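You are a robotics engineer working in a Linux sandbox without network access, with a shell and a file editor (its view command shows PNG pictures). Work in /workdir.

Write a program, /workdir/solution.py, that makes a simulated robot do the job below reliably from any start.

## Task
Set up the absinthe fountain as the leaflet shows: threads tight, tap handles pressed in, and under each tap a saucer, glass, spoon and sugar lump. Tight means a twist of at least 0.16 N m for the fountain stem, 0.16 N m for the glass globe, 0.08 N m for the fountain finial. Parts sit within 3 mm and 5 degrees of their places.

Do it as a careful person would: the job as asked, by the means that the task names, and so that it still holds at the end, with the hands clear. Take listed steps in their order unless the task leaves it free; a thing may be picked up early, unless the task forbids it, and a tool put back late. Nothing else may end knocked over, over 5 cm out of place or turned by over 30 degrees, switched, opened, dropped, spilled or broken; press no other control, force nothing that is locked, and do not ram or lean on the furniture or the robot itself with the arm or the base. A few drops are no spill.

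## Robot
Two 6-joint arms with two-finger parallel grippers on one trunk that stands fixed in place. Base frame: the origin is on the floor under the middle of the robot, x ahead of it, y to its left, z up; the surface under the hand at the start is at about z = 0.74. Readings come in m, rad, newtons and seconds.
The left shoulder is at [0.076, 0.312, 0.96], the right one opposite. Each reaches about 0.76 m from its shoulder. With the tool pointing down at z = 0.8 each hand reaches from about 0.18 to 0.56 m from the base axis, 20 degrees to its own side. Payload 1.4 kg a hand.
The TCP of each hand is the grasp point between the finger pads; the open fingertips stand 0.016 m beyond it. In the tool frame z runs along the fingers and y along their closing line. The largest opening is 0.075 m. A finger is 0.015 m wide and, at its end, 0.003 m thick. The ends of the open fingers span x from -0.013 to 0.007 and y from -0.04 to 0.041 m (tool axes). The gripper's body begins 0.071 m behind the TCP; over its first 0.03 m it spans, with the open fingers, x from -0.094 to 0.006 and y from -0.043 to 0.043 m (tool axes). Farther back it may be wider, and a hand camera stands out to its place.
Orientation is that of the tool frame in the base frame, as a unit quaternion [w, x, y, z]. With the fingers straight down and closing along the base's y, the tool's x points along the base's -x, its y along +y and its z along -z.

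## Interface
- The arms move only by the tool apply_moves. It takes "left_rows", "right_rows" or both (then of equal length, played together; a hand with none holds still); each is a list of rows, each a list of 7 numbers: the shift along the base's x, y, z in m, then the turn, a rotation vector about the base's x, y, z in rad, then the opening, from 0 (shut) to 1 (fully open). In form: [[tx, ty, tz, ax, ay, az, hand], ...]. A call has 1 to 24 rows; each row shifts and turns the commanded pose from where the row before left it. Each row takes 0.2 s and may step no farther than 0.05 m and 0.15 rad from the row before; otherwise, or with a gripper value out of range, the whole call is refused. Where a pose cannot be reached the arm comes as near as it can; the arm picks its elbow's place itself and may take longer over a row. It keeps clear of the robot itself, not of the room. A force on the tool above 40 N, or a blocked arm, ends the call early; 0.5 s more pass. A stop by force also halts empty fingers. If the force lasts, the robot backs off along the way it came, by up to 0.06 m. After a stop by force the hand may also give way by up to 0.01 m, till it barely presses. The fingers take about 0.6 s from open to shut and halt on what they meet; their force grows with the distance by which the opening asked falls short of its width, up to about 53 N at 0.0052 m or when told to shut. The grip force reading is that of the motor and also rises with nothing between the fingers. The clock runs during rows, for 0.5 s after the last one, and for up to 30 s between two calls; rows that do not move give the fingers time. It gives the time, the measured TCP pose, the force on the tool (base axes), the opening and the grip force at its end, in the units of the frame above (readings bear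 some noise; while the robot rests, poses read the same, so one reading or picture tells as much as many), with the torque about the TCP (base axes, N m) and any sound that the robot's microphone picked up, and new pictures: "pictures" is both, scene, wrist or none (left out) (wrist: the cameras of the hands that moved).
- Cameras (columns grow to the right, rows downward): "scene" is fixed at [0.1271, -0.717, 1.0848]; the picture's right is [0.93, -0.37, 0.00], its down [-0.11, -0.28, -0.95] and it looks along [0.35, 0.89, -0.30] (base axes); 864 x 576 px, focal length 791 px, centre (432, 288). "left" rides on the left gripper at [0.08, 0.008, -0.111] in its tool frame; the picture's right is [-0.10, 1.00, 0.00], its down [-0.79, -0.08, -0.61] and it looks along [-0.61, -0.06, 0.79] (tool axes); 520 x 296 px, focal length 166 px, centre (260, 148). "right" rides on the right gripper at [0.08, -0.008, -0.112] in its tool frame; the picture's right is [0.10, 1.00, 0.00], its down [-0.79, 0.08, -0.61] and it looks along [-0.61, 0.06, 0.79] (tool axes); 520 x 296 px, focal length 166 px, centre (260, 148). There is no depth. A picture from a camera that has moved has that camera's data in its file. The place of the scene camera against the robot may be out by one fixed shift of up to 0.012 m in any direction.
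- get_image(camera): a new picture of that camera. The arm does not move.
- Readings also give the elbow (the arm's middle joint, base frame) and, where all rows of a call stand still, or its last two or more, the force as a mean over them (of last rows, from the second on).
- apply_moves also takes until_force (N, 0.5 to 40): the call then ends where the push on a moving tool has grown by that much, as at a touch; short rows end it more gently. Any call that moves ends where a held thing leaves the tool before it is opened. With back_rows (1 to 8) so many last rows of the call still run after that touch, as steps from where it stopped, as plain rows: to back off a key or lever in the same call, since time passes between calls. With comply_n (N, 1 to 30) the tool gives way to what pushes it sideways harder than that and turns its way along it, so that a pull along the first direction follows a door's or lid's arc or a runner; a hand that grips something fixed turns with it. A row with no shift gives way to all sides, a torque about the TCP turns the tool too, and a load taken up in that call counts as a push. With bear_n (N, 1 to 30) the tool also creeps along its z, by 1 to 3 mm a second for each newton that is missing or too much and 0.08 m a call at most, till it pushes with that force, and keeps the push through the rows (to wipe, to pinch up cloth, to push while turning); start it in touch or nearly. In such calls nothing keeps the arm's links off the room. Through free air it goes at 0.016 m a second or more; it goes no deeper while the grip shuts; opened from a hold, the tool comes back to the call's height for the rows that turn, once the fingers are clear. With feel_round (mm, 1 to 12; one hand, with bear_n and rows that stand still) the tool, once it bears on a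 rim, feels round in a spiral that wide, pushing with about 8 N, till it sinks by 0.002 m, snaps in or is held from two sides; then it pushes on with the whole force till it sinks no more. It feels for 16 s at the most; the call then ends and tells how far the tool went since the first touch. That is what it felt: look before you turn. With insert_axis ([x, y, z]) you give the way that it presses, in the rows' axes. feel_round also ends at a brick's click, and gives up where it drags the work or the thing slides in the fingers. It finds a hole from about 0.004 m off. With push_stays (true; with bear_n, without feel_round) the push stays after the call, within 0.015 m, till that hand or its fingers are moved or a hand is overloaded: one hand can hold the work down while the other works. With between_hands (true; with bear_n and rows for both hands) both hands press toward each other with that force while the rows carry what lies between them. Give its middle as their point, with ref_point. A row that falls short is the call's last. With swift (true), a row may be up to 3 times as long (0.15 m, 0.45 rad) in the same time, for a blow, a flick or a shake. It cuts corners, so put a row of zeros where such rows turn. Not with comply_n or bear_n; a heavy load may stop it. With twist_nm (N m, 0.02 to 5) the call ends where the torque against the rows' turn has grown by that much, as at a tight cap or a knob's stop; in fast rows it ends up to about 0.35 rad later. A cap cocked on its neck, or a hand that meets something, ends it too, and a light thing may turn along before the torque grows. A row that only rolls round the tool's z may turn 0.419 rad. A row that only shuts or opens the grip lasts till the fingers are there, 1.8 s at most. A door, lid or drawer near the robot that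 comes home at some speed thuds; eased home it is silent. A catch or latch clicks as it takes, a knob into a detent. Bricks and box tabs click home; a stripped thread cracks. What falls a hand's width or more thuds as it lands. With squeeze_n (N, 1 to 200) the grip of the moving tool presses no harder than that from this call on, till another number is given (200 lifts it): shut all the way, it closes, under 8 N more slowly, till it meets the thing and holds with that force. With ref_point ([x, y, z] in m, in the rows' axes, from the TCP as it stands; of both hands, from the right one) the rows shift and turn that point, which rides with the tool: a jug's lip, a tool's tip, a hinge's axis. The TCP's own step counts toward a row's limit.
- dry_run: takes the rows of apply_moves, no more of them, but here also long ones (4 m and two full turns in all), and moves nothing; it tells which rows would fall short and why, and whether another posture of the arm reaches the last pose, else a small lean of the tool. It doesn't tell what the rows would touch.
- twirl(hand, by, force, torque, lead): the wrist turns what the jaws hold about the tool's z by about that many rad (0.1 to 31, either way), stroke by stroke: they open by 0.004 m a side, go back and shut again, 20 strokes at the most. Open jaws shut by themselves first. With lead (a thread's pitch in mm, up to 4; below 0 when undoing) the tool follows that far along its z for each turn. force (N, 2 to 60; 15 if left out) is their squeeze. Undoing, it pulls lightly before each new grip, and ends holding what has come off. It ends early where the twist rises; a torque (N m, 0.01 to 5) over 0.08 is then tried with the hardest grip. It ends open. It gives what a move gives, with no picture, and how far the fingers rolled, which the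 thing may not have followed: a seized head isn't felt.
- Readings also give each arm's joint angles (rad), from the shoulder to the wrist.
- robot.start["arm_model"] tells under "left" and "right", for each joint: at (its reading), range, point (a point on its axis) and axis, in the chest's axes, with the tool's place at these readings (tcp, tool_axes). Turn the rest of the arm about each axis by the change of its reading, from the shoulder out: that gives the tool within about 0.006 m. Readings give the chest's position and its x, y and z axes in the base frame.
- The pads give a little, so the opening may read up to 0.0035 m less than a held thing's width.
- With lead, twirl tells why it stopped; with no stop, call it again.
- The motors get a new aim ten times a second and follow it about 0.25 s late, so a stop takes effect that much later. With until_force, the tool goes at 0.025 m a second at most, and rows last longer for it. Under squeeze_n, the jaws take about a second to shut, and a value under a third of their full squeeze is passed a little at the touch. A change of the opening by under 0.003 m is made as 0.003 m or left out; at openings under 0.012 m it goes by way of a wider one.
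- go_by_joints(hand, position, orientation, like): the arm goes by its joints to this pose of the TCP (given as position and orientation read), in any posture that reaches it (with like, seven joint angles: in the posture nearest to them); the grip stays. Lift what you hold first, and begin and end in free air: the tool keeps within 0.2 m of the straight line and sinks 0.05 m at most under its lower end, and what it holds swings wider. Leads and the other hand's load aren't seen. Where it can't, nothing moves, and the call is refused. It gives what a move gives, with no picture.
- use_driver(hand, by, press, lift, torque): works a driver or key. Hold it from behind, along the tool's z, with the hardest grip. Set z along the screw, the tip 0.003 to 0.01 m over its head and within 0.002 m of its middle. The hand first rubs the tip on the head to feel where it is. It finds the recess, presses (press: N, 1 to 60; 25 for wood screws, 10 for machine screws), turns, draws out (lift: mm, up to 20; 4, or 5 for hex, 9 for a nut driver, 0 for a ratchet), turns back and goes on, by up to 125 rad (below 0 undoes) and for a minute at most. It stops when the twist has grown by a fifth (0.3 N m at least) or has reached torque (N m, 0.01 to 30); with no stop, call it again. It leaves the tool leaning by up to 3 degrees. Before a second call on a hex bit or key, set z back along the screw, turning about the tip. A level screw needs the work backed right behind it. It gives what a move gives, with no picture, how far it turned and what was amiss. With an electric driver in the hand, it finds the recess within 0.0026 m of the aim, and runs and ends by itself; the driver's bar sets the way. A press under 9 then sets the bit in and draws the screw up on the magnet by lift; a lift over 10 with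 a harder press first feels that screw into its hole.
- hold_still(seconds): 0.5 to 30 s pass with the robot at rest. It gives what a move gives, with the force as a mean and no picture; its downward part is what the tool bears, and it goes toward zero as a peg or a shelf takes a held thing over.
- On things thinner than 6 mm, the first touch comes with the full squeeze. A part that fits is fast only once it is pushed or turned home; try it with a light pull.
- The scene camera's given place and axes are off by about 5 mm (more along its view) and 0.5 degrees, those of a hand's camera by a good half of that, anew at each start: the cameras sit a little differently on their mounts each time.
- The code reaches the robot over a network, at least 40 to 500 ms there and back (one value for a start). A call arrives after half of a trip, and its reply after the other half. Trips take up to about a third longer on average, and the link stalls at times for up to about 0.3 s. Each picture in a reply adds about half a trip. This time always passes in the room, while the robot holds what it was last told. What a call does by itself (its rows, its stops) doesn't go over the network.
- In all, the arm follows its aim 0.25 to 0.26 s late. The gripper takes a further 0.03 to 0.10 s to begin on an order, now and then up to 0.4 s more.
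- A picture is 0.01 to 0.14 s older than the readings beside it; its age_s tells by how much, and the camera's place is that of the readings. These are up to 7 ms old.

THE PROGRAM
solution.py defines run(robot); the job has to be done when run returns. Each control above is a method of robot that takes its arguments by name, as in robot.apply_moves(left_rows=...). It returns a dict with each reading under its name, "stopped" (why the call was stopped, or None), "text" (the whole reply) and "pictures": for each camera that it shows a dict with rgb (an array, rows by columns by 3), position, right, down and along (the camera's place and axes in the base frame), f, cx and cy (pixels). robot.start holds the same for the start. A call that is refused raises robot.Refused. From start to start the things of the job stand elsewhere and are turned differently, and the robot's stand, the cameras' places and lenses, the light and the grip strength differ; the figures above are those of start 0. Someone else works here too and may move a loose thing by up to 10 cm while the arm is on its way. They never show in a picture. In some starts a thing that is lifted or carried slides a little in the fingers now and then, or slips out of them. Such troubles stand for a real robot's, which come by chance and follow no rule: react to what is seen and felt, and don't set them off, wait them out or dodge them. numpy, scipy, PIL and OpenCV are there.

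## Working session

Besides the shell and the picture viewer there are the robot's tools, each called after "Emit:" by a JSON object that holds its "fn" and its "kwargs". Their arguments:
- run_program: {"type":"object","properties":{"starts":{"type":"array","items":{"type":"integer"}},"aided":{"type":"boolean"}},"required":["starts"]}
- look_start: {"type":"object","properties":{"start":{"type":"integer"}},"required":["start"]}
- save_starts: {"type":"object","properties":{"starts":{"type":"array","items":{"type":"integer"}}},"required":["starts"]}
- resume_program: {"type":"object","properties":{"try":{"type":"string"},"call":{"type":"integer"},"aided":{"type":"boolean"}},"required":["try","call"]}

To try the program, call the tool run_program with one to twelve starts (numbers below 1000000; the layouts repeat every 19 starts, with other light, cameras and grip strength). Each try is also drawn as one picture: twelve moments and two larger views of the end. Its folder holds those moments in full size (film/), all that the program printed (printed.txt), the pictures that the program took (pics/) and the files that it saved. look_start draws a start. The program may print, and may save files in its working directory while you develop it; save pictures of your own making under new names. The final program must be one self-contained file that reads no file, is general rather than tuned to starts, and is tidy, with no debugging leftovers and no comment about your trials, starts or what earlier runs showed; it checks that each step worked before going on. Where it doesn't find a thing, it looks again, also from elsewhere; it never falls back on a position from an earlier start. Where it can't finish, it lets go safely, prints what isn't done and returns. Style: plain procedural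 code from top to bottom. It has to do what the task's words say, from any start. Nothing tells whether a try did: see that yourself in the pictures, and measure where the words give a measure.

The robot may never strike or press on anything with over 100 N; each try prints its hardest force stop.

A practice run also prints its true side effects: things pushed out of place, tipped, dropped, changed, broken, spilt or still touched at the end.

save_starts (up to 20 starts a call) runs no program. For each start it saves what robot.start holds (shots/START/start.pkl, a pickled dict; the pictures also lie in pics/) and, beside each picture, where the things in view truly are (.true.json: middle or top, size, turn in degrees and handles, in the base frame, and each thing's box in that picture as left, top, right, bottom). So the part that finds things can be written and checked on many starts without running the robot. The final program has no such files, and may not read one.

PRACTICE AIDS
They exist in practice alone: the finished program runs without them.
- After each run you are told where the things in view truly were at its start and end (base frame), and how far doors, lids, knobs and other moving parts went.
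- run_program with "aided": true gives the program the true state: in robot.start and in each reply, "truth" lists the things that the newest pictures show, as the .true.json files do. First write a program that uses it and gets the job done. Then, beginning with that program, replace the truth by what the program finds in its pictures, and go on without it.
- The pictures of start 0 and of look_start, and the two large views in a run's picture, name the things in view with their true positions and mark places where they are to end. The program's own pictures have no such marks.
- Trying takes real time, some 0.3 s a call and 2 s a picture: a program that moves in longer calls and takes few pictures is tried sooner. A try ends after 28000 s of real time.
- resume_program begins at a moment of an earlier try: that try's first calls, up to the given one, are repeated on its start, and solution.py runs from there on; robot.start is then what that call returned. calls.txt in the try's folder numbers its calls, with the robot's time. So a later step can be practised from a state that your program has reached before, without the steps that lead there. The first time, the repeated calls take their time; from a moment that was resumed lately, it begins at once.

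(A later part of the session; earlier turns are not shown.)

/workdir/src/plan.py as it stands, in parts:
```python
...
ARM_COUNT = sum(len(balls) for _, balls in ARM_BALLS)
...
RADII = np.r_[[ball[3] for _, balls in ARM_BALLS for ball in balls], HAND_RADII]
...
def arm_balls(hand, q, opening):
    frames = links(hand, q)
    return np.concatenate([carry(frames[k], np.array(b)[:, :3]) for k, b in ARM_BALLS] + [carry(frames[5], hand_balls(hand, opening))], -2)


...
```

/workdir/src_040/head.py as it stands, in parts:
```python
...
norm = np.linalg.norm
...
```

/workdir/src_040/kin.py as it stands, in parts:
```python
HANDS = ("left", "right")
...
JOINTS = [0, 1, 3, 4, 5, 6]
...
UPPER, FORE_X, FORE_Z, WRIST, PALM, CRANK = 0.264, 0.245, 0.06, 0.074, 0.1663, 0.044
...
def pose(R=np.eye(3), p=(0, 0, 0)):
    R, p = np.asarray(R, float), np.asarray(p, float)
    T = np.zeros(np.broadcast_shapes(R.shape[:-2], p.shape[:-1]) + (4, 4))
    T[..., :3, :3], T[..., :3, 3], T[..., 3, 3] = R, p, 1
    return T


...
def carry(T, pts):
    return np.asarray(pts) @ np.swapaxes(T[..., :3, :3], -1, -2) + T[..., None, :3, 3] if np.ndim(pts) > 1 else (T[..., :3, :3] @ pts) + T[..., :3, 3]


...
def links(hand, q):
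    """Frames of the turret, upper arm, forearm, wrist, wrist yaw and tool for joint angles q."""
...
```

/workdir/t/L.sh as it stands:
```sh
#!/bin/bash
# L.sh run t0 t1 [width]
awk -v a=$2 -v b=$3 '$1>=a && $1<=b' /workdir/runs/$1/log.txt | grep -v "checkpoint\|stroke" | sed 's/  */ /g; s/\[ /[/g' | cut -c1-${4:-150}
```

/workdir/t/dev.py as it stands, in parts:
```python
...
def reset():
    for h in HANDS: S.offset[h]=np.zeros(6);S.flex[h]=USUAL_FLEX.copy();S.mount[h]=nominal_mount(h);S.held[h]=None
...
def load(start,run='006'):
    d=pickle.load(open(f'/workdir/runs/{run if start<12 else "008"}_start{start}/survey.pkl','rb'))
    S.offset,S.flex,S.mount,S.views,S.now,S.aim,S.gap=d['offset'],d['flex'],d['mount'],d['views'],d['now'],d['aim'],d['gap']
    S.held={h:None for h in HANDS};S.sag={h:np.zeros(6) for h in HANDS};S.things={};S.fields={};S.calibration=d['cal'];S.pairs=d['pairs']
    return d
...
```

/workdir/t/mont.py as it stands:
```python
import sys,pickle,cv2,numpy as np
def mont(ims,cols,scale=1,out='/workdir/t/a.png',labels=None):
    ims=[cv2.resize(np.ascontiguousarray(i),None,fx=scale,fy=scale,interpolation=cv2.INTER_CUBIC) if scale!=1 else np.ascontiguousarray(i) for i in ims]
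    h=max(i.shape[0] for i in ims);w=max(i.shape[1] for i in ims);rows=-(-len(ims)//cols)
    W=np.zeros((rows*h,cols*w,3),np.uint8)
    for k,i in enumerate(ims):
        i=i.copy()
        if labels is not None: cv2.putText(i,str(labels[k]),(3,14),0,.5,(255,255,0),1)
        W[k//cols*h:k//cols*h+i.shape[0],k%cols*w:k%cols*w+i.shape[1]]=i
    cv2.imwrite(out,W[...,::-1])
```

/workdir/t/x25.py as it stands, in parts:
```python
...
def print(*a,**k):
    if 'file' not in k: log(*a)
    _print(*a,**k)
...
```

```bash
cd /workdir; python3 t/sum.py 041; python3 t/tv.py 041 glass,spoon,sugar | cut -c1-150
```

```text
041_start0 sau1 sau2 gla1 gla1 {376 glass 1 sits off its place} gla1 gla2 {491 a pose is out of left arm's reach} gla2 gla2 spo1 spo1 spo2 spo2 sug1 {1129 sugar 1 sits off its place} sug1 sug1 {1285 sugar 1 sits off its place} sug1 sug2 {1442 sugar 2 sits off its place} sug2 sug2 {1608 sugar 2 sits off its place} sug2 |1682 end cpu 108
041_start2 sau1 {13 saucer 1 is not where it was} f.65 sau1 sau2 gla1 gla1 {492 no grip is within reach}****** ste> {578 stem moved in fingers} gla2 gla2 ste> spo1 spo1 spo2 spo2 sug1 {1204 a pose is out of left arm's reach} sug1> sug1 sug1 {1434 sugar 1 sits off its place} sug1 sug2> {1527 sugar 2 is not where it was} f.43 sug2> sug2 sug2 |1788 end cpu 608
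041_start6 sau1 sau2 gla1 {253 glass 1 is not where it was} f.43 gla1 gla1 {538 glass 1 sits off its place} gla1 gla2 gla2 {896 glass 2 sits off its place} gla2 spo1 spo1 spo2 spo2 {1427 spoon 2 sits off its place} spo2 sug1 sug1 sug2> sug2 sug2 {1914 sugar 2 is not where it was} |1967 end cpu 119
041_start8 sau1 {26 saucer 1 could not be reached} f.67 sau1 sau2 gla1 {285 glass 1 is not where it was} f.52 gla1 gla1 gla2 gla2 spo1 spo1 spo2 spo2 {1189 spoon 2 sits off its place} spo2 sug1 {1390 sugar 1 sits off its place} sug1 sug1 sug2> sug2> sug2 sug2 {1869 sugar 2 sits off its place} sug2 |1964 end cpu 110
041_start12 sau1 sau2 gla1 gla1 gla2 gla2 spo1 spo1 {799 spoon 1 sits off its place} spo1 spo2 spo2 sug1 sug1 sug2 sug2 |1458 end cpu 86
041_start14 sau1 sau2 gla1 {212 glass 1 is not where it was} f.51 gla1 gla1 gla2 {589 glass 2 sits off its place} gla2 gla2 spo1 <left> {812 spoon 1 slipped out of fingers} f.48 spo1 spo1 {1033 spoon 1 sits off its place} spo1 {1102 spoon 1 met something over its sea}******* {1278 spoon 1 met something over its sea}* |1302 end cpu 104
glass 28 |par| [1.4 2.2 3.6] |nom| [2.  3.3 5.9] meas err [0.7 1.3 1.7] mean par [-0.2  0.1]
   t0 267 par [1. 0.] nom [ 0.9 -0.1] z 66 yaw -44 tilt 0 first [1.  0.  2.2 0.5] last [1.2 0.2 1.6 0.1]
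   t0 376 par [ 0. -1.] nom [-1.1 -2.1] z 66 yaw 36 tilt 0 first [ 2.1 -2.   0.2  0.5] last [ 1.  -2.   0.4  1.3]
   t0 466 par [0. 2.] nom [-1.1  0.9] z 66 yaw 39 tilt 0 first [-2.   1.9  1.9  1. ] last [-0.7  1.4  1.9  1.2]
   t0 580 par [ 0. -1.] nom [-0.9 -1.9] z 66 yaw 16 tilt 0 first [ 0.  -1.5  1.3  0.7] last [ 0.6 -2.1  1.2  0.8]
   t0 672 par [-1.  1.] nom [-1.9  0.1] z 66 yaw 9 tilt 0 first [-0.9  0.4  0.5  0.7] last [-0.1  0.8  0.8  0.5]
   12 306 par [0. 1.] nom [-1.7  1.6] z 66 yaw 39 tilt 0 first [-0.8  1.3  1.6  1. ] last [-1.   1.   1.3  1. ]
   12 402 par [ 1. -1.] nom [-0.7 -0.4] z 66 yaw 43 tilt 0 first [ 1.  -0.3  2.   0.6] last [ 0.4 -0.6  1.4  1.2]
   12 504 par [0. 1.] nom [-1.3  0.4] z 66 yaw 12 tilt 0 first [0.3 1.1 1.5 1.5] last [-0.7  1.2  1.3  0.7]
   12 605 par [-1. -1.] nom [-2.3 -1.6] z 66 yaw 11 tilt 0 first [-0.6 -1.2  2.7  0.7] last [-0.5 -0.4  1.2  1.9]
   14 350 par [0. 2.] nom [-0.1  1.9] z 66 yaw -41 tilt 0 first [0.4 1.2 0.7 0.5] last [0.3 1.9 0.9 0.3]
   14 480 par [0. 1.] nom [-1.1  1.9] z 66 yaw -3 tilt 0 first [-2.  -0.1  0.1  0.7] last [-0.4  0.4  1.7  0.8]
   14 589 par [-3.  1.] nom [-3.9  1.1] z 66 yaw -10 tilt 0 first [-1.4 -0.9  1.9  0.6] last [-2.1  1.8  1.9  0.7]
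   14 692 par [-1. -1.] nom [-1.9 -0.9] z 66 yaw -5 tilt 0 first [ 0.6  0.1 -0.8  1.9] last [-0.6 -0.5  0.3  1.3]
   14 786 par [ 1. -1.] nom [ 0.1 -1.9] z 66 yaw -9 tilt 0 first [ 0.8 -1.8 -0.7  0.8] last [ 0.8  0.3 -0.3  0.7]
   t2 359 par [-1.  0.] nom [-1.9  2. ] z 66 yaw -44 tilt 0 first [ 2.4 -2.4  0.4  0.6] last [-0.5 -1.1  1.   0.7]
   t2 492 par [ 2. -1.] nom [1.1 1. ] z 66 yaw -29 tilt 0 first [0.3 0.6 1.5 0.9] last [ 1.2 -0.6  1.1  1.3]
   t2 690 par [-1.  1.] nom [-2.1  1. ] z 66 yaw 0 tilt 0 first [0.7 0.7 1.8 0.9] last [0.7 1.  1.4 1.3]
   t2 789 par [-1. -1.] nom [-2.1 -1. ] z 66 yaw -5 tilt 0 first [ 0.9 -0.6 -1.1  1.6] last [-0.6 -0.8 -0.3  0.5]
   t6 410 par [1. 0.] nom [-2.1 -0. ] z 66 yaw -42 tilt 0 first [ 0.4 -0.7  1.   0.6] last [ 0.8 -0.7  0.8  0.6]
   t6 538 par [-2. -3.] nom [-5.1 -3. ] z 66 yaw 14 tilt 0 first [ 0.1 -1.2  0.6  0.2] last [-1.6 -3.1  0.7  0.4]
   t6 646 par [0. 2.] nom [-3.1  1. ] z 66 yaw 5 tilt 0 first [0.7 2.3 1.3 0.3] last [-0.6  1.8  1.4  0.6]
   t6 774 par [0. 1.] nom [1.1 1. ] z 66 yaw 31 tilt 0 first [0.3 0.7 1.5 0.8] last [0.6 0.9 1.4 0.2]
   t6 896 par [ 2. -1.] nom [ 3.1 -1. ] z 66 yaw 26 tilt 0 first [ 1.3 -0.5  1.   0.8] last [ 2.1 -1.   0.9  0.8]
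   t6 1006 par [0. 0.] nom [1.1 0. ] z 66 yaw 25 tilt 0 first [0.7 0.1 1.2 1. ] last [ 0.6 -0.3  1.6  0.9]
   t8 440 par [0. 1.] nom [-0.8  0.8] z 66 yaw -6 tilt 0 first [0.5 0.9 1.6 0.4] last [-0.4  1.   0.9  0.5]
   t8 552 par [1. 0.] nom [ 0.2 -0.2] z 66 yaw -6 tilt 0 first [ 0.7 -0.4  1.8  0.3] last [ 1.1 -0.2  1.4  0.6]
   t8 660 par [-2.  1.] nom [-1.2  0.2] z 66 yaw -26 tilt 0 first [-0.4  0.2  2.4  0.1] last [-0.7  1.5  1.1  0.7]
   t8 771 par [-2.  1.] nom [-1.2  0.2] z 66 yaw -30 tilt 0 first [-1.   1.6  1.1  1.8] last [-1.1  1.1  1.4  1.2]
spoon 25 |par| [1.1 2.4 3.3] |nom| [2.  3.  3.4] meas err [0.8 1.5 2.2] mean par [0.2 0.1]
   t0 778 par [ 1.9 -0.9] nom [0.8 0. ] z 130 yaw 0 tilt 0 first [ 0.7 -0.3 -0.9  0.5] last [ 1.3  0.1 -0.5  0.5]
   t0 856 par [ 0.9 -1.9] nom [-0.2 -1. ] z 130 yaw 0 tilt 0 first [ 0.1 -1.5 -0.9  0.8] last [ 0.7 -1.5 -0.5  0.8]
   t0 952 par [-0.1 -1.9] nom [-2.  -1.8] z 130 yaw 0 tilt 0 first [-0.5 -0.8 -1.8  0.9] last [-0.6 -1.5 -0.7  0.4]
   t0 1030 par [-0.1 -0.9] nom [-2.  -0.8] z 130 yaw 0 tilt 0 first [ 0.1  0.1 -2.9  1. ] last [ 0.2 -0.  -1.1  0.2]
   12 718 par [-0.2  2.2] nom [-0.9  1.8] z 130 yaw 0 tilt 0 first [-0.4  1.9 -1.7  0.6] last [-0.5  1.4 -0.8  0.2]
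   12 799 par [-1.2  2.2] nom [-1.9  1.8] z 130 yaw 0 tilt 0 first [-1.4  1.5 -1.9  3.1] last [-1.2  1.7 -0.6  2. ]
   12 876 par [0.8 0.2] nom [ 0.1 -0.2] z 130 yaw 0 tilt 0 first [-0.2 -1.1 -1.9  0.1] last [ 0.4 -0.5 -0.7  0.4]
   12 977 par [0.8 0.2] nom [-1.5 -1.3] z 130 yaw 0 tilt 0 first [ 0.1  0.  -3.1  1.4] last [ 0.3 -0.1 -0.6  1.6]
   12 1069 par [0.8 0.2] nom [-1.5 -1.3] z 130 yaw 0 tilt 0 first [ 1.1  0.5 -3.3  1. ] last [ 0.8  0.6 -1.5  1.3]
   14 947 par [1.9 1.1] nom [0.8 3. ] z 130 yaw 0 tilt 0 first [ 0.6  0.2 -0.6  0.6] last [ 0.9  0.7 -0.5  0.3]
   14 1033 par [2.9 0.1] nom [1.8 2. ] z 130 yaw 0 tilt 0 first [ 2.1  0.8 -0.8  1.1] last [ 2.4  0.8 -0.7  0.3]
   t2 915 par [-1.1  0.4] nom [-0.   1.4] z 130 yaw 0 tilt 0 first [-0.9  0.6 -1.7  1.2] last [-0.9 -0.1 -0.5  1.2]
   t2 999 par [-1.1  1. ] nom [-0.  2.] z 130 yaw 1 tilt 0 first [-0.1  1.3 -1.3  1.1] last [-0.8  0.9 -1.1  0.8]
   t2 1087 par [-0.1  0. ] nom [-2.2 -1. ] z 130 yaw 1 tilt 0 first [-0.2  1.4 -1.7  1.9] last [-0.7  1.1 -1.1  0.7]
   t2 1179 par [-0.1  0. ] nom [-2.2 -1. ] z 130 yaw 1 tilt 0 first [ 0.7  0.9 -2.7  0.6] last [-0.4  0.6 -1.4  0.8]
   t6 1132 par [-0.1  0. ] nom [-3.2  1. ] z 130 yaw -1 tilt 0 first [-0.2 -1.2 -2.4  1.1] last [ 0.8 -1.3 -1.6  0.6]
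   t6 1224 par [-0.1 -1. ] nom [-3.2 -0. ] z 130 yaw -1 tilt 0 first [-0.5 -0.6 -1.2  1. ] last [ 0.1 -1.  -0.7  0.5]
   t6 1334 par [-0.1 -0.4] nom [ 1.  -0.4] z 130 yaw 0 tilt 0 first [-0.6 -0.  -0.8  1.2] last [-0.9 -0.1  0.2  0.9]
   t6 1427 par [-2.1  2.6] nom [-1.   2.6] z 130 yaw 0 tilt 0 first [-1.3  2.1 -2.9  1.5] last [-0.7  2.9 -1.2  1. ]
   t6 1522 par [ 0.9 -0.4] nom [ 2.  -0.4] z 130 yaw 0 tilt 0 first [-0.4 -0.4 -1.2  0.9] last [-1.3 -0.4 -0.8  0.8]
   t8 890 par [-0.1  0.3] nom [0.  0.2] z 130 yaw 0 tilt 0 first [-1.3  0.3 -1.1  0.5] last [ 0.3  0.3 -1.5  0.3]
   t8 978 par [-1.1  0.3] nom [-1.   0.2] z 130 yaw 0 tilt 0 first [-1.4 -0.2 -1.   0.3] last [-0.5 -0.7 -0.9  0.6]
   t8 1092 par [ 0.9 -0.7] nom [-0.3 -0.5] z 130 yaw 0 tilt 0 first [ 0.3 -0.  -2.9  1.3] last [ 0.7 -0.2 -0.8  0.3]
   t8 1189 par [ 0.9 -0.7] nom [-0.3 -0.5] z 130 yaw 0 tilt 0 first [-0.5 -0.2 -3.4  1. ] last [-0.9  0.2 -3.4  1.3]
   t8 1287 par [0.9 0.3] nom [-0.3  0.5] z 130 yaw 0 tilt 0 first [ 0.   0.4 -3.2  1.2] last [ 0.9  0.1 -1.3  1. ]
sugar 27 |par| [1.7 3.2 4.3] |nom| [2.2 4.  5.1] meas err [0.6 1.1 1.5] mean par [ 0.  -0.3]
   t0 1129 par [-1.9  0.9] nom [-2.1 -0.1] z 139 yaw 2 tilt 0 first [-1.3  1.3 -0.1  0.7] last [-1.5  1.3 -0.3  0.9]
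   t0 1214 par [ 1.1 -1.1] nom [ 0.9 -2.1] z 139 yaw -1 tilt 0 first [ 1.  -0.1 -0.2  1.2] last [ 1.1 -0.6 -0.8  2.5]
   t0 1285 par [ 1.1 -2.1] nom [ 0.9 -3.1] z 139 yaw 0 tilt 0 first [ 1.3 -1.3 -0.4  1. ] last [ 1.6 -1.6 -0.4  2. ]
   t0 1359 par [0.1 0.9] nom [-0.1 -0.1] z 139 yaw 0 tilt 0 first [-0.2  1.4 -0.5  1.1] last [ 0.2  0.8 -0.5  1.9]
   t0 1442 par [ 2.1 -1.1] nom [ 0.1 -1.9] z 139 yaw 0 tilt 0 first [ 0.8 -2.  -0.1  0.9] last [ 2.  -1.7 -0.1  1.8]
   t0 1525 par [-1.9  0.9] nom [-3.9  0.1] z 139 yaw 1 tilt 0 first [-2.4  1.4 -0.7  0.7] last [-1.8  0.7 -0.1  1.3]
   t0 1608 par [-1.9  0.9] nom [-3.9  0.1] z 139 yaw 0 tilt 0 first [-2.4  0.6 -0.5  2. ] last [-2.2  1.1 -0.2  1.9]
   t0 1682 par [-0.9 -0.1] nom [-2.9 -0.9] z 139 yaw -1 tilt 0 first [-1.5 -0.4 -0.1  0.6] last [-1.3 -0.3 -0.6  1.3]
   12 1176 par [0.2 0.8] nom [0.3 0.6] z 139 yaw 1 tilt 0 first [-0.5  1.4 -1.1  0.8] last [-0.1  1.2 -0.6  0.5]
   12 1258 par [ 0.2 -0.2] nom [ 0.3 -0.4] z 139 yaw 0 tilt 0 first [ 0.3 -0.1 -0.4  0.6] last [-0.  -0.3 -0.3  1. ]
   12 1367 par [ 0.2 -0.2] nom [-1.3 -1.6] z 139 yaw -1 tilt 0 first [-0.2  0.  -0.4  0.4] last [-0.  -0.4 -0.4  2. ]
   12 1458 par [ 0.2 -0.2] nom [-1.3 -1.6] z 139 yaw 1 tilt 0 first [-1.3 -2.2  0.3  0.8] last [-0.1 -0.5 -0.6  1. ]
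   t2 1354 par [0.1 0. ] nom [0.1 2. ] z 139 yaw 1 tilt 0 first [-0.2  0.2 -0.7  0.4] last [-0.1  0.4 -0.3  0.5]
   t2 1434 par [ 0.1 -4. ] nom [ 0.1 -2. ] z 139 yaw 0 tilt 0 first [ 1.1 -2.7 -1.7  2.6] last [ 0.6 -3.6 -1.3  1. ]
   t2 1511 par [-1.9  2. ] nom [-1.9  4. ] z 139 yaw 0 tilt 0 first [ 0.8  2.2 -1.7  2.1] last [-0.6  1.5 -1.2  2. ]
   t2 1706 par [1.1 0. ] nom [-1.1 -1. ] z 139 yaw 5 tilt 90 first [ 0.3  0.5 -0.7  0.5] last [ 0.5  0.3 -0.9  0.8]
   t2 1788 par [0.1 0. ] nom [-2.1 -1. ] z 139 yaw 4 tilt 90 first [ 0.3  0.9 -0.4  0.8] last [ 0.3  0.9 -0.4  0.6]
   t6 1622 par [-0.9  1. ] nom [-4.1  1. ] z 139 yaw 0 tilt 0 first [-0.   1.9 -0.6  1.2] last [ 0.2  0.4 -0.4  2.2]
   t6 1715 par [ 1.1 -2. ] nom [-2.1 -1. ] z 139 yaw 1 tilt 0 first [ 0.5 -0.9 -0.4  3.1] last [ 0.7 -0.6 -0.4  1.9]
   t6 1883 par [ 0.1 -0.6] nom [ 2.1 -1. ] z 139 yaw 0 tilt 0 first [ 0.  -0.1 -0.4  0.8] last [ 0.7 -0.4 -0.6  1.3]
   t6 1967 par [ 0.1 -0.6] nom [ 2.1 -1. ] z 139 yaw 0 tilt 0 first [ 0.  0. -0.  0.] last [ 0.8 -0.4 -0.6  1. ]
   t8 1390 par [-3.9  1.7] nom [-4.8  1.8] z 139 yaw -1 tilt 0 first [-2.7  1.6 -0.2  0.2] last [-3.8  1.8 -0.4  1.1]
   t8 1474 par [ 2.1 -0.3] nom [ 1.2 -0.2] z 139 yaw 0 tilt 0 first [ 0.9 -0.2 -0.5  2.3] last [ 1.6 -0.  -0.4  0.7]
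   t8 1566 par [ 2.1 -1.3] nom [ 1.2 -1.2] z 139 yaw 0 tilt 0 first [ 1.5 -0.4 -0.4  0.7] last [ 1.3 -0.7 -0.2  1.3]
   t8 1764 par [ 1.1 -1.3] nom [ 0.8 -0.8] z 139 yaw 1 tilt 0 first [ 1.1 -0.7 -0.6  0.4] last [ 1.4 -0.7 -0.6  0.6]
   t8 1869 par [ 3.1 -2.3] nom [ 2.8 -1.8] z 139 yaw 0 tilt 0 first [ 2.4 -1.6 -0.5  1. ] last [ 2.8 -2.  -0.4  1. ]
   t8 1964 par [-1.9 -0.3] nom [-2.2  0.2] z 139 yaw 1 tilt 0 first [-1.9  0.  -0.3  1.2] last [-1.5 -0.1 -0.2  0.1]
```

```bash
cd /workdir; t/L.sh 041_start14 1025 1140 170; grep -h "hover" runs/041_*/log.txt | awk '{$1="";print}' | cut -c1-22 | tr -s ' ' | sed 's/hover//; s/F.*//' | tr '\n' ' ' | cut -c1-1500
```

```text
 1033 [215] inspect spoon 1 d[2.6 0.4 -0.1] r[-0.1 -0.2 0.1] sup [37 36 44 44 45] [125 282 270 196 256]
 1033 [217] inspect glass 1 d[0.4 -0.6 0.5] r[0. 0. 0.] sup [80 87 55 29 51] [46 74 128 175 35]
 1033 off [2.4 0.8 -0.7] 0.3 deg
 1033 TRUE spoon 1 par [2.9 0.1] nom [1.8 2. ] z 130 yaw 0 tilt 0
 1033 TROUBLE the spoon 1 sits off its place
 1033 ===== spoon 1 left c1.1 at [-51.4 0. 1. ] w11/33 p15/15 to [372.9 83.9 887.8] final
 1047 [219] place spoon 1 d[0.3 -0. 0.1] r[0. -0. 0.] sup [49] [10]
 1050 [220] place spoon 1 d[0.1 0. 0.3] r[-0.1 0.2 0.3] sup [48 41] [11 108]
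 1055 [221] place spoon 1 d[0.5 0.2 -0.1] r[-0.1 0. 0.1] sup [48 41 37] [11 109 151]
 1059 shut, expected 11.1 F[-0.3 -0.1 0.3] M[-0.03, -0.01, -0.01] gap 9.2 grip 33
 1061 [222] hold spoon 1 d[-3.3 -0.2 -1.2] r[-0.4 -2.1 0.1] sup [32] [109]
 1070 [223] hold spoon 1 d[1.9 -0.4 0.3] r[0.2 1. 0.1] sup [30 43] [109 197]
 1070 [224] align spoon 1 d[1.9 0. 0.5] r[0. 1. -0.1] sup [32 44] [116 196]
 1070 [226] align glass 1 d[-0.4 0.2 0.5] r[-0. 0. 0.] sup [58 48] [106 43]
 1082 [228] align spoon 1 d[-0. -0.3 0.5] r[0.2 0.2 -0.1] sup [29 45] [120 193]
 1082 [230] align glass 1 d[-0.5 -0.9 0.1] r[-0. 0. 0.] sup [54 48] [101 38]
 1094 settle blocked [-0.4 3.7 -1.4] [-7.7 10.5 -15.2] F[-0.4 0.1 -0.2] M[-0.02, 0.04, 0.02] gap 9.0 grip 31
 1095 [232] align spoon 1 d[-0.1 -0. 0.2] r[0.1 0.1 -0.1] sup [28 41] [118 178]
 1095 [234] align glass 1 d[0.1 -3.8 -0.3] r[-0. 0. -0.] sup [50 48] [99 48]
 1095 settle blocked [-0.3 4.6 -0. ] [-6.5 11.3 -12.8] F[-0.4 -1. -0.5] M[-0.02, 0.04, -0.02] gap 9.0 grip 32
 1099 settle blocked [-1.5 4.9 -2.9] [-9.2 11.2 -17.1] F[-0.6 -0.6 0.9] M[0.05, -0.02, 0.0] gap 9.0 grip 32
 1102 TROUBLE the spoon 1 met something over its seat
 1115 [236] hold spoon 1 d[-0.5 0.5 -0.1] r[-0.3 -0.2 0.2] sup [34 46] [116 181]
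 1115 [237] align spoon 1 d[0.2 -0.2 0.2] r[0.1 0.2 0.1] sup [34 45] [114 182]
 1115 [239] align glass 1 d[0.3 0.6 0. ] r[0. 0. 0.] sup [50 37] [89 168]
 1115 settle blocked [-6. 15.5 0.1] [-7.4 11.2 -14.3] F[-0. -0.3 -0.6] M[0.05, 0.0, 0.0] gap 9.0 grip 32
 1121 settle blocked [-6.7 15.9 -6.7] [-8. 12.1 -15.7] F[0.3 -0.5 0.6] M[-0.02, 0.0, -0.03] gap 9.0 grip 32
 1123 TROUBLE the spoon 1 met something over its seat
 1137 [241] hold spoon 1 d[-0.1 0.2 -0.5] r[-0.2 -0.3 0.4] sup [39 35] [118 116]
 1137 [242] align spoon 1 d[0. 0.1 -0.1] r[-0.1 -0.1 0.3] sup [39 35] [117 119]
 1137 [244] align glass 1 d[-0.8 -2.1 -0.1] r[-0. -0. -0.] sup [58 59] [89 67]
 1137 settle blocked [-6.6 12.6 0.1] [-7.5 10.5 -16.4] F[-0.2 0. 0.3] M[0.03, 0.05, 0.01] gap 9.0 grip 33
  [-0.2 -0.1 1.9]   [0.8 0.5 2.4]    [0. 0.5 2.8]    [ 0.1 -0.7 2.5]   [0. 0.4 2.3]    [-0.3 -0.1 0.8]   [ 0.5 -0. 0.9]    [-0.1 -0.5 0.7]   [-0.1 0.2 1.4]    [-0.4 -0.2 0.6]   [-0.4 -0.6 1.3]   [ 0.7 -0.1 1.5]   [-0.1 0.2 1. ]    [ 0.2 -0.3 1.4]   [-0.8 0.1 1.2]    [0.2 0.1 1.9]    [ 0.5 -0. 0.8]    [ 0.7 -0.2 2.6]   [ 0.5 -0.4 2.5]   [0.1 0. 3. ]    [-0.7 -0.4 2.6]   [-0.1 0.5 1. ]    [-0.4 0.2 1.6]    [-0.3 -0.2 1.5]   [0.1 0.1 0.8]    [-0.2 0.1 0.9]    [0.1 0.5 1.5]    [-0.1 -0.2 0.9]   [0.3 0.1 0.5]    [-0.3 0.3 0.6]    [-0.6 0.2 2. ]    [-0.6 -0.9 1.3]   [-0.6 0.2 2.3]    [-0.1 0.1 1.1]    [0. 0.4 2.9]    [-0.4 0.3 1.3]    [0.4 0.2 1.4]    [ 0.2 -0.1 3.2]   [0.3 0.7 2.8]    [-0.2 -0.1 2. ]   [-0.2 -0.5 2.2]   [-0.3 0.1 0.6]    [0.2 0.4 1.5]    [ 0.4 -0.2 1. ]   [0. 0.6 1. ]    [0.1 0.2 0.7]    [ 0.1 -0.1 1.3]   [0.3 0.1 0.7]    [-0.1 -0.1 0.9]   [0.4 0.1 1.2]    [ 0.1 -0.2 3. ]   [-0.2 -0.3 2.7]   [-0. 0.6 2.6]    [0.1 0. 2.5]    [-0. -0.2 2.8]    [0.5 0.3 2.8]    [-0.7 -0.3 1. ]   [ 0.3 -1. 3. ]    [-0.6 -0.4 1.1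]   [-0.4 0.4 0.9]    [0.4 0.2 1. ]    [-0. -0.2 1.8]    [ 0.6 -0. 2.9]    [-0.5 -0. 1.2]    [-0.1 -0.3 3. ]   [0.3 0.5 2.8]    [-0.1 -0.3 3.1]   [0.2 0.3 2.3]    [ 0.6 -0.3 1.5]   [-0.3 -0.2 1.2]   [ 0.2 -0.5 1.4]   [0.1 0.1 1.1]    [0.6 0.2 1. ]    [-0.4 0. 0.8]    [0. 0.4 1. ]    [-0.4 0.3 0.8]    [ 0.2 -0.4 0.9]   [ 0.2 -0.1 1.1]   [ 0.2 -0.2 1. ] 
```

```bash
cd /workdir; cat t/b11.py | head -30; python3 - <<'E'
exec(open('/workdir/t/dev.py').read())
C=pickle.load(open('runs/041_start14/calls.pkl','rb'))
np.set_printoptions(precision=1,suppress=True,linewidth=200)
for c in C:
    if c[1]=='apply_moves' and 1068<c[3]['clock']<1096 and 'left_rows' in c[2]:
        r=np.array(c[2]['left_rows']);q=np.array(c[3]['left_joint angles']);T=c[4]['left']@np.eye(4);T=pose(T[:3,:3],T[:3,3]+r[:,:3].sum(0))
        print(c[0],c[3]['clock'],len(r),r[:,:3].sum(0)*1000,np.array(c[3]['left_position'])*1000,'lag',(T[:3,3]-c[3]['left_position'])*1000,np.round(q,3).tolist(),c[3]['left_force'])
E
```

```text
exec(open('/workdir/t/dev.py').read())
np.set_printoptions(precision=1,suppress=True,linewidth=220)
run,h,a,b=sys.argv[1],sys.argv[2],int(sys.argv[3]),int(sys.argv[4]);C=pickle.load(open(f'runs/{run}/calls.pkl','rb'))
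c0=pickle.load(open(f'runs/{run}/cp_stock.pkl','rb'));S.offset,S.flex,S.mount=c0['offset'],c0['flex'],c0['mount'];S.held={h:None for h in HANDS}
last=None
for c in C:
    o=c[3]
    if c[1]=='apply_moves' and a<=c[0]<=b and h+'_rows' in c[2]:
        T=c[4][h];qa0=ik(h,T)[0]
        for r in c[2][h+'_rows']: T=pose(rot(r[3:6])@T[:3,:3],T[:3,3]+r[:3])
        S.now=o;S.aim=dict(c[4]);S.aim[h]=T;q=read_joints(h);qa=ik(h,T)[0];P=tool(h)[:3,3]
        print(c[0],'%.0f'%o['clock'],len(c[2][h+'_rows']),'gap %.0f'%(gap(h)*1000),'dcmd',(qa-qa0)*1000,'lag',(q-qa)*1000,'dtcp',(P-last)*1000 if last is not None else '',np.array(o[h+'_force']));last=P
print(q)
628 1071.8 2 [ 0.2  0.  -0.5] [315.1  61.7 915.5] lag [ 0.6 -0.9  0.5] [1.155, 0.024, 0.0, 2.627, -0.527, 2.677, 0.602] [-1.3, 0.4, -0.1]
629 1072.9 2 [-0.3 -0.4 -2.6] [314.9  60.6 912.5] lag [ 0.5 -0.2  0.9] [1.159, 0.038, 0.0, 2.635, -0.559, 2.679, 0.602] [-0.3, 0.1, 0.4]
630 1074.3 3 [ 0.   0.  -2.4] [314.5  60.8 910.1] lag [ 0.9 -0.4  0.9] [1.159, 0.049, 0.0, 2.639, -0.571, 2.679, 0.602] [0.6, 0.3, 0.6]
631 1075.4 2 [0.2 0.5 0.2] [314.9  61.8 910.8] lag [ 0.7 -0.9  0.4] [1.157, 0.049, 0.0, 2.653, -0.609, 2.679, 0.59] [-0.4, -0.4, 0.6]
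632 1076.5 2 [-0.4  0.2 -1. ] [314.7  61.8 910.6] lag [ 0.5 -0.7 -0.4] [1.159, 0.049, 0.0, 2.655, -0.609, 2.679, 0.59] [-1.0, -0.4, 0.9]
633 1077.7 2 [-0.1  0.2 -0.8] [314.7  61.8 910.6] lag [ 0.4 -0.5 -1.2] [1.159, 0.049, 0.0, 2.655, -0.609, 2.679, 0.59] [-1.1, 0.7, 0.0]
634 1078.8 2 [-0.1  0.2 -0.9] [314.7  61.8 910.6] lag [ 0.3 -0.3 -2.1] [1.159, 0.049, 0.0, 2.655, -0.609, 2.679, 0.59] [-0.9, 0.1, 0.0]
635 1079.9 2 [-0.1  0.2 -0.9] [314.6  61.8 910.5] lag [ 0.3 -0.1 -2.9] [1.159, 0.049, 0.0, 2.655, -0.609, 2.679, 0.59] [-0.8, 0.2, 0.7]
636 1081.0 2 [ 0.   0.2 -0.9] [314.6  61.9 910.5] lag [ 0.3  0.  -3.8] [1.159, 0.049, 0.0, 2.655, -0.609, 2.679, 0.59] [0.9, 0.0, 0.5]
637 1082.2 2 [-0.1  0.1 -0.9] [314.6  61.9 910.5] lag [ 0.2  0.1 -4.7] [1.159, 0.049, 0.0, 2.655, -0.609, 2.679, 0.59] [0.3, -0.4, 0.2]
640 1084.4 3 [-0.1  0.  -2.4] [314.9  61.8 909.6] lag [-0.2  0.2 -6.2] [1.157, 0.054, 0.0, 2.655, -0.613, 2.679, 0.59] [0.2, 0.7, 1.0]
641 1085.5 2 [-1.4 -0.3 -1.3] [314.9  61.8 909.6] lag [-1.6 -0.1 -7.5] [1.157, 0.054, 0.0, 2.655, -0.613, 2.679, 0.59] [0.5, 0.0, -0.3]
642 1086.7 2 [-1.4  0.  -1.2] [314.9  61.8 909.6] lag [-3.  -0.1 -8.7] [1.159, 0.054, 0.0, 2.655, -0.613, 2.679, 0.59] [-0.8, -0.1, 0.2]
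643 1087.8 2 [-1.1  0.4 -1.1] [314.9  61.8 909.6] lag [-4.1  0.3 -9.8] [1.159, 0.054, 0.0, 2.655, -0.613, 2.679, 0.59] [0.0, -0.1, -0.1]
644 1089.0 2 [-1.1  0.8 -1. ] [314.9  61.8 909.6] lag [ -5.2   1.1 -10.8] [1.159, 0.054, 0.0, 2.655, -0.613, 2.679, 0.59] [0.1, 0.6, 0.7]
645 1090.1 2 [-1.   1.3 -0.8] [314.9  61.8 909.6] lag [ -6.2   2.4 -11.6] [1.159, 0.054, 0.0, 2.655, -0.613, 2.679, 0.59] [-0.4, 0.4, 0.1]
646 1091.2 2 [-1.   1.8 -0.6] [314.9  61.8 909.6] lag [ -7.2   4.2 -12.2] [1.159, 0.054, 0.0, 2.655, -0.614, 2.679, 0.59] [0.5, 0.5, -0.4]
647 1092.4 2 [-1.   2.3 -0.3] [314.9  61.8 909.6] lag [ -8.2   6.5 -12.5] [1.159, 0.054, 0.0, 2.655, -0.614, 2.679, 0.59] [0.5, 0.1, 0.5]
648 1093.7 3 [-0.1  0.2 -2.1] [314.9  61.8 909.6] lag [ -8.3   6.7 -14.6] [1.159, 0.054, 0.0, 2.655, -0.614, 2.679, 0.59] [-0.4, 0.1, -0.2]
649 1095.1 3 [ 1.2 -3.   3.3] [315.   57.9 910.9] lag [ -7.2   7.6 -12.6] [1.152, 0.037, 0.0, 2.644, -0.578, 2.644, 0.593] [-0.4, -1.0, -0.5]
```

```bash
cd /workdir; sed -n 50,102p src/kin.py; python3 - <<'E'
import pickle,numpy as np
d=pickle.load(open('/workdir/shots/14/start.pkl','rb'))
print([j['range'] for j in d['arm_model']['left']['joints']] if 'joints' in d['arm_model']['left'] else d['arm_model']['left'])
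print([l for l in d['text'].split('\n') if 'allow' in l])
E
```

```text
    return R


def links(hand, q):
    """Frames of the turret, upper arm, forearm, wrist, wrist yaw and tool for joint angles q."""
    q, s = np.asarray(q, float), SIDE[hand]
    A = pose(axis_turn(2, -s * q[..., 0]), (0.06, 0.3 * s, SHOULDER_Z))
    B = A @ pose(axis_turn(1, q[..., 1]), (0.02, 0, 0))
    C = B @ pose(axis_turn(1, q[..., 2] - np.pi / 2), (0, 0, UPPER))
    D = C @ pose(axis_turn(1, q[..., 3]), (FORE_X, 0, FORE_Z))
    E = D @ pose(axis_turn(2, s * (q[..., 4] - np.pi / 2)), (WRIST, 0, 0))
    F = E @ pose(axis_turn(0, -s * q[..., 5])) @ pose([[0, 0, 1], [0, 1, 0], [-1, 0, 0]], (PALM, 0, -CRANK))
    return A, B, C, D, E, F


def fk(hand, q):
    return links(hand, q)[5]


def ik(hand, T):
    """Joint angles for tool poses, and by how much (rad) they stay inside the limits."""
    s = SIDE[hand]
    x, z = T[..., :3, 0], T[..., :3, 2]
    w = T[..., :3, 3] - PALM * z - CRANK * x - (0.06, 0.3 * s, SHOULDER_Z)
    yaw = np.arctan2(w[..., 1], w[..., 0])
    c, n = np.cos(yaw), np.sin(yaw)
    zr, zl = c * z[..., 0] + n * z[..., 1], c * z[..., 1] - n * z[..., 0]
    swing, pitch = np.arcsin(np.clip(zl, -1, 1)), np.arctan2(-z[..., 2], zr)
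    pitch = np.where(pitch < -2.0, pitch + 2 * np.pi, pitch)
    r = np.hypot(w[..., 0], w[..., 1]) - 0.02 - WRIST * np.cos(pitch)
    h = w[..., 2] + WRIST * np.sin(pitch)
    fore = np.hypot(FORE_X, FORE_Z)
    bend = (r * r + h * h - UPPER ** 2 - fore ** 2) / (2 * UPPER * fore)
    elbow = np.arccos(np.clip(bend, -1, 1))
    q2 = np.arctan2(r, h) - np.arctan2(fore * np.sin(elbow), UPPER + fore * np.cos(elbow))
    q3 = elbow + np.arctan2(FORE_Z, FORE_X)
    E = axis_turn(2, yaw) @ axis_turn(1, pitch) @ axis_turn(2, swing)
    local = (np.swapaxes(E, -1, -2) @ x[..., None])[..., 0]
    roll = np.arctan2(local[..., 1], -local[..., 2])
    q = np.stack([-s * yaw, q2, q3, pitch - q2 - q3 + np.pi / 2, np.pi / 2 + s * swing, -s * roll], -1)
    room = np.minimum(q - Q_LOW, Q_HIGH - q).min(-1)
    return q, np.minimum(room, np.where(bend < 1, elbow, (1 - bend) * 10))


def tool_frame(z, y):
    z = unit(z)
    x = unit(np.cross(y, z))
    return np.stack([x, np.cross(z, x), np.broadcast_to(z, x.shape)], -1)


def aim(azimuth, pitch, roll=0.0):
    """Tool orientation pointing along an azimuth, pitched below the level; roll 0 has the camera underneath."""
    return axis_turn(2, azimuth) @ axis_turn(1, np.asarray(pitch) + np.pi / 2) @ axis_turn(2, roll)
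{'at': [0.81123, 0.38013, 0.0, 1.44723, 1.30149, 1.56608, 0.81105], 'range': [[-2.58309, 3.01942], [-1.53589, 2.05949], [0.0, 0.0], [0.03491, 3.05433], [-1.53589, 1.53589], [0.03491, 3.10669], [-2.05949, 2.05949]], 'point': [[0.06, 0.3, -0.0409], [0.0738, 0.2855, 0.0], [0.0738, 0.2855, 0.0], [0.1412, 0.2144, 0.2451], [0.3149, 0.0315, 0.241], [0.3428, 0.0022, 0.1675], [0.3157, 0.0304, 0.1317]], 'axis': [[0.0, 0.0, -1.0], [0.7252, 0.6886, 0.0], [0.0, 0.0, 0.0], [0.7252, 0.6886, 0.0], [0.7252, 0.6886, 0.0], [0.6885, -0.7251, 0.0128], [-0.0054, 0.0126, 0.9999]], 'slides': [False, False, False, False, False, False, False], 'tcp': [0.2724, 0.0288, 0.0005], 'tool_axes': [[-1.0, 0.0001, -0.0054], [0.0002, 0.9999, -0.0126], [0.0054, -0.0126, -0.9999]]}
[]
```

```bash
cd /workdir; cat > t/k1.py <<'E'
exec(open('/workdir/t/dev.py').read())
np.set_printoptions(precision=0,suppress=True,linewidth=200)
reset()
q=np.array([1.159, 0.054, 2.655, -0.613, 2.679, 0.59]);B=arm_balls('left',q,.009)
print(np.c_[B,RADII][:ARM_COUNT][-5:]*1000);print(np.c_[B,RADII][-11:]*1000)
rows=[]
for d in sorted(glob.glob('runs/03[6-9]_*')+glob.glob('runs/04*')):
    if not os.path.exists(d+'/calls.pkl'): continue
    for c in pickle.load(open(d+'/calls.pkl','rb')):
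        for h in HANDS:
            if c[1]=='apply_moves' and h+'_rows' in c[2]:
                q=np.array(c[3][h+'_joint angles'])[JOINTS];T=c[4][h];lag=T[:3,3]+np.array(c[2][h+'_rows'])[:,:3].sum(0)-c[3][h+'_position']
                F=links(h,q);w=carry(F[3],np.array([WRIST,0,0.03]));rows.append((d[5:],c[0],h,w,norm(lag),norm(c[3][h+'_force']),q,c[3]['clock']))
sel=[r for r in rows if r[3][0]<0.175 and abs(r[3][1])<0.24]
last=None
for r in sel:
    key=(r[0],r[2],tuple(np.round(r[3]/.02)))
    if key!=last: print(r[0],r[1],'%.0f'%r[7],r[2],r[3]*1000,'lag %.0f F %.1f'%(r[4]*1000,r[5]),np.round(r[6],2).tolist())
    last=key
E
python3 t/k1.py | cut -c1-130 | awk 'NR<19 || NR%3==0' | head -60
```

```text
[[ 129.  142. 1067.   43.]
 [ 137.  125. 1026.   47.]
 [ 153.   88. 1026.   44.]
 [ 174.   39. 1039.   47.]
 [ 163.   64.  994.   46.]]
[[ 217.   66.  977.   35.]
 [ 193.   66.  982.   35.]
 [ 168.   66.  988.   35.]
 [ 230.   70. 1012.   19.]
 [ 199.   62.  940.   10.]
 [ 195.   60.  927.   10.]
 [ 192.   58.  913.   10.]
 [ 189.   57.  899.   10.]
 [ 186.   55.  886.   10.]
 [ 183.   54.  872.   10.]
 [ 177.   59.  850.   23.]]
037_start11 620 888 left [ 173.  173. 1350.] lag 2 F 0.8 [0.84, -0.48, 1.6, 0.9, 1.96, -0.57]
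038_start15 496 749 right [ 161.   53. 1081.] lag 1 F 1.2 [1.29, 0.22, 2.17, -0.44, 2.16, -0.15]
039_start26 973 1401 left [ 172.  182. 1278.] lag 4 F 2.0 [0.82, -0.56, 1.81, 1.23, 2.22, 1.58]
039_start32 1093 1780 right [ 174.  175. 1086.] lag 4 F 1.4 [1.34, 0.65, 1.57, -0.51, 2.88, 0.22]
040_start21 1898 3219 right [ 175.   10. 1398.] lag 0 F 6.0 [1.22, 0.17, 0.91, 0.77, 1.61, -0.59]
041_start14 254 438 right [166.  73. 961.] lag 4 F 1.5 [1.29, 0.72, 2.17, -1.26, 2.85, 0.15]
041_start14 559 969 left [ 171.   46. 1010.] lag 2 F 0.3 [1.16, 0.09, 2.63, -0.6, 2.69, 0.6]
041_start14 577 994 left [ 170.   49. 1015.] lag 1 F 0.3 [1.16, 0.06, 2.64, -0.6, 2.68, 0.58]
041_start14 608 1046 left [ 173.   53. 1134.] lag 1 F 2.2 [1.14, -0.26, 2.36, -0.02, 2.68, 0.56]
041_start14 618 1056 left [ 171.   51. 1009.] lag 1 F 0.0 [1.15, 0.09, 2.66, -0.66, 2.68, 0.59]
041_start14 629 1073 left [ 169.   50. 1020.] lag 1 F 0.5 [1.16, 0.04, 2.64, -0.56, 2.68, 0.6]
041_start14 653 1099 left [ 170.   47. 1017.] lag 21 F 1.2 [1.16, 0.06, 2.63, -0.59, 2.68, 0.6]
041_start6 373 640 left [ 170.  218. 1504.] lag 2 F 3.5 [0.64, -0.17, 0.83, 0.56, 1.23, -0.46]
```

```bash
cd /workdir; python3 t/b15.py 041 sugar,glass | sed 's/  */ /g; s/\[ /[/g' | awk '/sugar/ || /mean/' | cut -c1-150
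```

```text
t0 1067 sugar vision err [-0.3 -0.6 0.2] tilt bel [-0.9 0.5] true 2 final [-1.9 0.9] landing [-1.6 1.5] tool [-0. 0.8 -0.6] 2
t0 1167 sugar vision err [-0.1 -0.6 -0.6] tilt bel [0.4 0.5] true 1 final [1.1 -1.1] landing [1.2 -0.5] tool [1. 0. -0.3] 2
t0 1247 sugar vision err [-0.5 0. -0.3] tilt bel [0.8 -0.3] true 0 final [1.1 -2.1] landing [1.6 -2.1] tool [1. 0. -0.3] 2
t0 1318 sugar vision err [-0.6 -0.4 -0.4] tilt bel [0.2 -0.5] true 1 final [0.1 0.9] landing [0.7 1.3] tool [1. 0. -0.3] 2
t0 1407 sugar vision err [0.2 -0.2 1. ] tilt bel [0.8 11.2] true 12 final [2.1 -1.1] landing [1.9 -0.9] tool [0.8 -0.1 -0.6] 2
t0 1484 sugar vision err [-0.6 0.1 2.6] tilt bel [-0.4 0.1] true 0 final [-1.9 0.9] landing [-1.3 0.8] tool [1. 0.1 -0.3] 2
t0 1563 sugar vision err [-1.8 0.4 3.6] tilt bel [0.8 -0.3] true 0 final [-1.9 0.9] landing [-0.1 0.5] tool [1. 0.1 -0.3] 2
t0 1640 sugar vision err [-2. 0.3 -0.4] tilt bel [0.2 -0.2] true 1 final [-0.9 -0.1] landing [1.1 -0.4] tool [1. 0.1 -0.3] 2
12 1118 sugar vision err [0.4 0.3 1.2] tilt bel [-0.1 -0.6] true 1 final [0.2 0.8] landing [-0.2 0.5] tool [0. 0.4 -0.9] 2
12 1214 sugar vision err [1.5 -0.8 -0.4] tilt bel [-1. 0.1] true 1 final [0.2 -0.2] landing [-1.3 0.6] tool [1. -0.1 -0.3] 2
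12 1315 sugar vision err [-0.8 0.8 1.3] tilt bel [2.2 11.2] true 11 final [0.2 -0.2] landing [1. -1.] tool [0.8 -0.2 -0.6] 2
12 1405 sugar vision err [0.4 0. 1.2] tilt bel [-0.4 -0.3] true 0 final [0.2 -0.2] landing [-0.2 -0.2] tool [1. -0.1 -0.2] 2
t2 1304 sugar vision err [0.8 -1.1 0.1] tilt bel [-0.3 -0.2] true 0 final [0.1 0. ] landing [-0.7 1.1] tool [-0. 0.4 -0.9] 2
t2 1394 sugar vision err [-2.1 -5. 0.2] tilt bel [0.5 1. ] true 1 final [0.1 -4. ] landing [2.2 1. ] tool [-0. 1. -0.] 2
t2 1471 sugar vision err [-1.3 -2.8 1.3] tilt bel [-0.2 0.8] true 0 final [-1.9 2. ] landing [-0.6 4.8] tool [-0. 1. 0.] 2
t2 1657 sugar vision err [1. -2.3 1.1] tilt bel [0.2 1.2] true 90 final [1.1 0. ] landing [0.1 2.3] tool [0. -0.4 -0.9] 2
t2 1741 sugar vision err [-0.4 -2.2 0.5] tilt bel [-0.2 0.8] true 90 final [0.1 0. ] landing [0.5 2.2] tool [0. -0.4 -0.9] 2
t6 1570 sugar vision err [0.8 -0.2 1. ] tilt bel [-0.4 3.1] true 2 final [-0.9 1. ] landing [-1.7 1.2] tool [0. 0.7 -0.7] 2
t6 1660 sugar vision err [0.3 0.4 0.7] tilt bel [-1.6 -0.1] true 2 final [1.1 -2. ] landing [0.8 -2.4] tool [0.9 0. -0.4] 2
t6 1826 sugar vision err [0.1 0.1 1.3] tilt bel [0.2 1.8] true 1 final [0.1 -0.6] landing [0. -0.7] tool [-0. -0.4 -0.9] 2
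t8 1332 sugar vision err [-1.3 -1.9 0.2] tilt bel [-0.2 0.3] true 1 final [-3.9 1.7] landing [-2.6 3.6] tool [0. 0.8 -0.6] 2
t8 1425 sugar vision err [0.8 -1.4 0.3] tilt bel [-0.3 -0.1] true 0 final [2.1 -0.3] landing [1.3 1.1] tool [1. -0. -0.3] 2
t8 1511 sugar vision err [0.7 -1.6 4.9] tilt bel [-0.4 0. ] true 0 final [2.1 -1.3] landing [1.4 0.3] tool [1. -0. -0.3] 2
t8 1715 sugar vision err [-0. -1.2 2.5] tilt bel [-11.2 2.6] true 11 final [1.1 -1.3] landing [1.1 -0.1] tool [0.1 -0.3 -0.9] 2
t8 1804 sugar vision err [2.8 -1.1 1.7] tilt bel [-0.4 0.5] true 0 final [3.1 -2.3] landing [0.3 -1.2] tool [1. -0. -0.3] 2
t8 1912 sugar vision err [-0.8 -1.6 -0.6] tilt bel [-0.1 0.2] true 0 final [-1.9 -0.3] landing [-1.1 1.3] tool [1. -0. -0.3] 2
glass mean [0.5 -0.1 -1.8 -0.7 0.3] sd [1.2 1.5 1.2 1.5 1.3]
sugar mean [-0.1 -0.9 0.9 0.1 0.6] sd [1.1 1.2 1.3 1.2 1.6]
```

```bash
cd /workdir; python3 t/tv.py 041,040 saucer | sed 's/  */ /g; s/\[ /[/g; s/nom.*tilt . //' | cut -c1-150; grep -h -A8 "crept" runs/041_start6/log.txt | head -24 | cut -c1-120
```

```text
saucer 28 |par| [1.1 2.2 3.1] |nom| [1.1 2.2 3.1] meas err [0.8 1.5 2.5] mean par [-0.6 0.2]
 21 2485 par [-0.9 -0. ] first [-0.5 0. -0.1 0.3] last 
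 21 2611 par [-1.1 2. ] first [-0.2 1. -0.5 0.5] last 
 21 4252 par [-0.9 -0. ] first [1.4 -0.8 -2.4 1.2] last [-0.7 0.1 -0.2 0.8]
 21 4354 par [-2.1 1. ] first [-1.6 0.2 -0.4 0.9] last 
 25 2181 par [-1.1 -0. ] first [-0.9 -0. -0. 0.5] last 
 25 2315 par [0.1 -1. ] first [-0.8 -1.2 -0.3 0.5] last 
 25 3184 par [-2.1 -0. ] first [-0.6 -1.2 -1.7 0.5] last [-1.9 0.9 -0.2 0.4]
 25 3237 par [0.1 -1. ] first [-1.9 -1.4 -0.6 0.6] last [-1.7 -1.4 -0. 0.4]
 27 2868 par [-0.8 1.8] first [-0.1 1.4 0. 0.2] last 
 27 2962 par [0.8 0.2] first [0.4 1. 0.5 0.6] last 
 27 3890 par [-0.8 0.8] first [-0.1 1.5 -1.9 1. ] last [0.1 1.7 -1.8 1. ]
 27 4024 par [0.8 0.2] first [-0. 0.2 -0.4 0.1] last 
 29 3046 par [-0.8 -0.2] first [-0.4 -0.8 -0.1 0.3] last 
 29 3166 par [-0.2 1.2] first [0.2 0.8 0.1 0.4] last 
 31 2264 par [0.3 1.4] first [-0.1 1. 0.1 0.3] last 
 31 2368 par [-0.3 -1.4] first [0.7 -0.4 0.2 0.9] last 
 t0 80 par [-0.1 -0.1] first [-0.3 -0.3 -0. 0.1] last 
 t0 165 par [-0.9 0.1] first [-0.6 0.1 0. 0.9] last 
 12 88 par [-1.7 0.6] first [0.2 -0.2 -0.1 0.6] last 
 12 192 par [-1.3 -0.6] first [-1.3 -0.3 0.1 0.7] last 
 14 100 par [-0.1 -0.1] first [-0.4 0.4 -0. 0.7] last 
 14 196 par [-0.9 0.1] first [-0.4 -0.3 -1.3 0.7] last 
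 t2 128 par [-0.9 1. ] first [-0.3 1. 0.2 0.2] last 
 t2 214 par [-1.1 0. ] first [-0.2 0.3 0.1 1. ] last 
 t6 104 par [-3.1 -0. ] first [-0.8 1.1 0.1 0.5] last 
 t6 230 par [1.1 0. ] first [0.3 -0.8 -0. 0.1] last 
 t8 141 par [-0.8 -0.2] first [-0.2 0.4 -0.8 0.2] last 
 t8 264 par [0.8 -0.8] first [0.6 -0.6 0.4 0.4] last 
   84   crept [ 1.7  0.4 -0.7] F[ 0.1 -0.5  1.9] M[-0.02, 0.04, 0.02] gap 3.5 grip 29
   94   centred [ 0.7  0.9 -0.3] F[ 0.5 -1.  -1.3] M[0.03, 0.03, -0.04] gap 3.5 grip 29
   96   landed [ 0.2 -0.1 -0. ]
   97   handed [ 0.5  0.5 -0.5] F[0.6 0.8 0.2] M[0.02, 0.04, -0.05] gap 3.5 grip 29
  104   [13] inspect saucer 1 d[-0.  1.  0.3] r[0.4 0.4 -0. ] sup [29 46] [107 142]
  104   [15] inspect plinth d[0.3 -0.2 0.3] r[0.1 0. 0.3] sup [40 47] [135 181]
  104   off [-0.8  1.1  0.1] 0.5 deg
  104   TRUE saucer 1 par [-3.1 -0. ] nom [-3.1 -0. ] z 9 yaw -41 tilt 0
  104 checkpoint saucer1 call 66 cpu 7
--
  200   crept [ 0.5 -1.8  0.1] F[-1.2 -1.3  3. ] M[0.02, 0.09, -0.01] gap 2.4 grip 27
  211   centred [ 2.3 -0.6  1.7] F[0.4 0.  0.7] M[0.01, -0.1, 0.0] gap 2.4 grip 27
  212   landed [-0.1  1.2  0. ]
  220   centred [ 0.7 -1.1  1. ] F[ 0.  -0.9 -0.4] M[0.07, 0.06, -0.01] gap 2.4 grip 26
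  222   landed [-0.5 -0.   0. ]
  223   handed [-0.7 -0.  -1.6] F[-0.5 -1.2  0. ] M[0.02, 0.03, 0.03] gap 2.4 grip 26
  230   [31] inspect saucer 2 d[0.3 -1.2 -0.5] r[-0.1 -0. -0. ] sup [38 35] [108 174]
  230   [33] inspect plinth d[-0. -0.4 -0.6] r[0. 0. -0.] sup [32 47] [113 138]
  230   off [ 0.3 -0.8 -0. ] 0.1 deg
```

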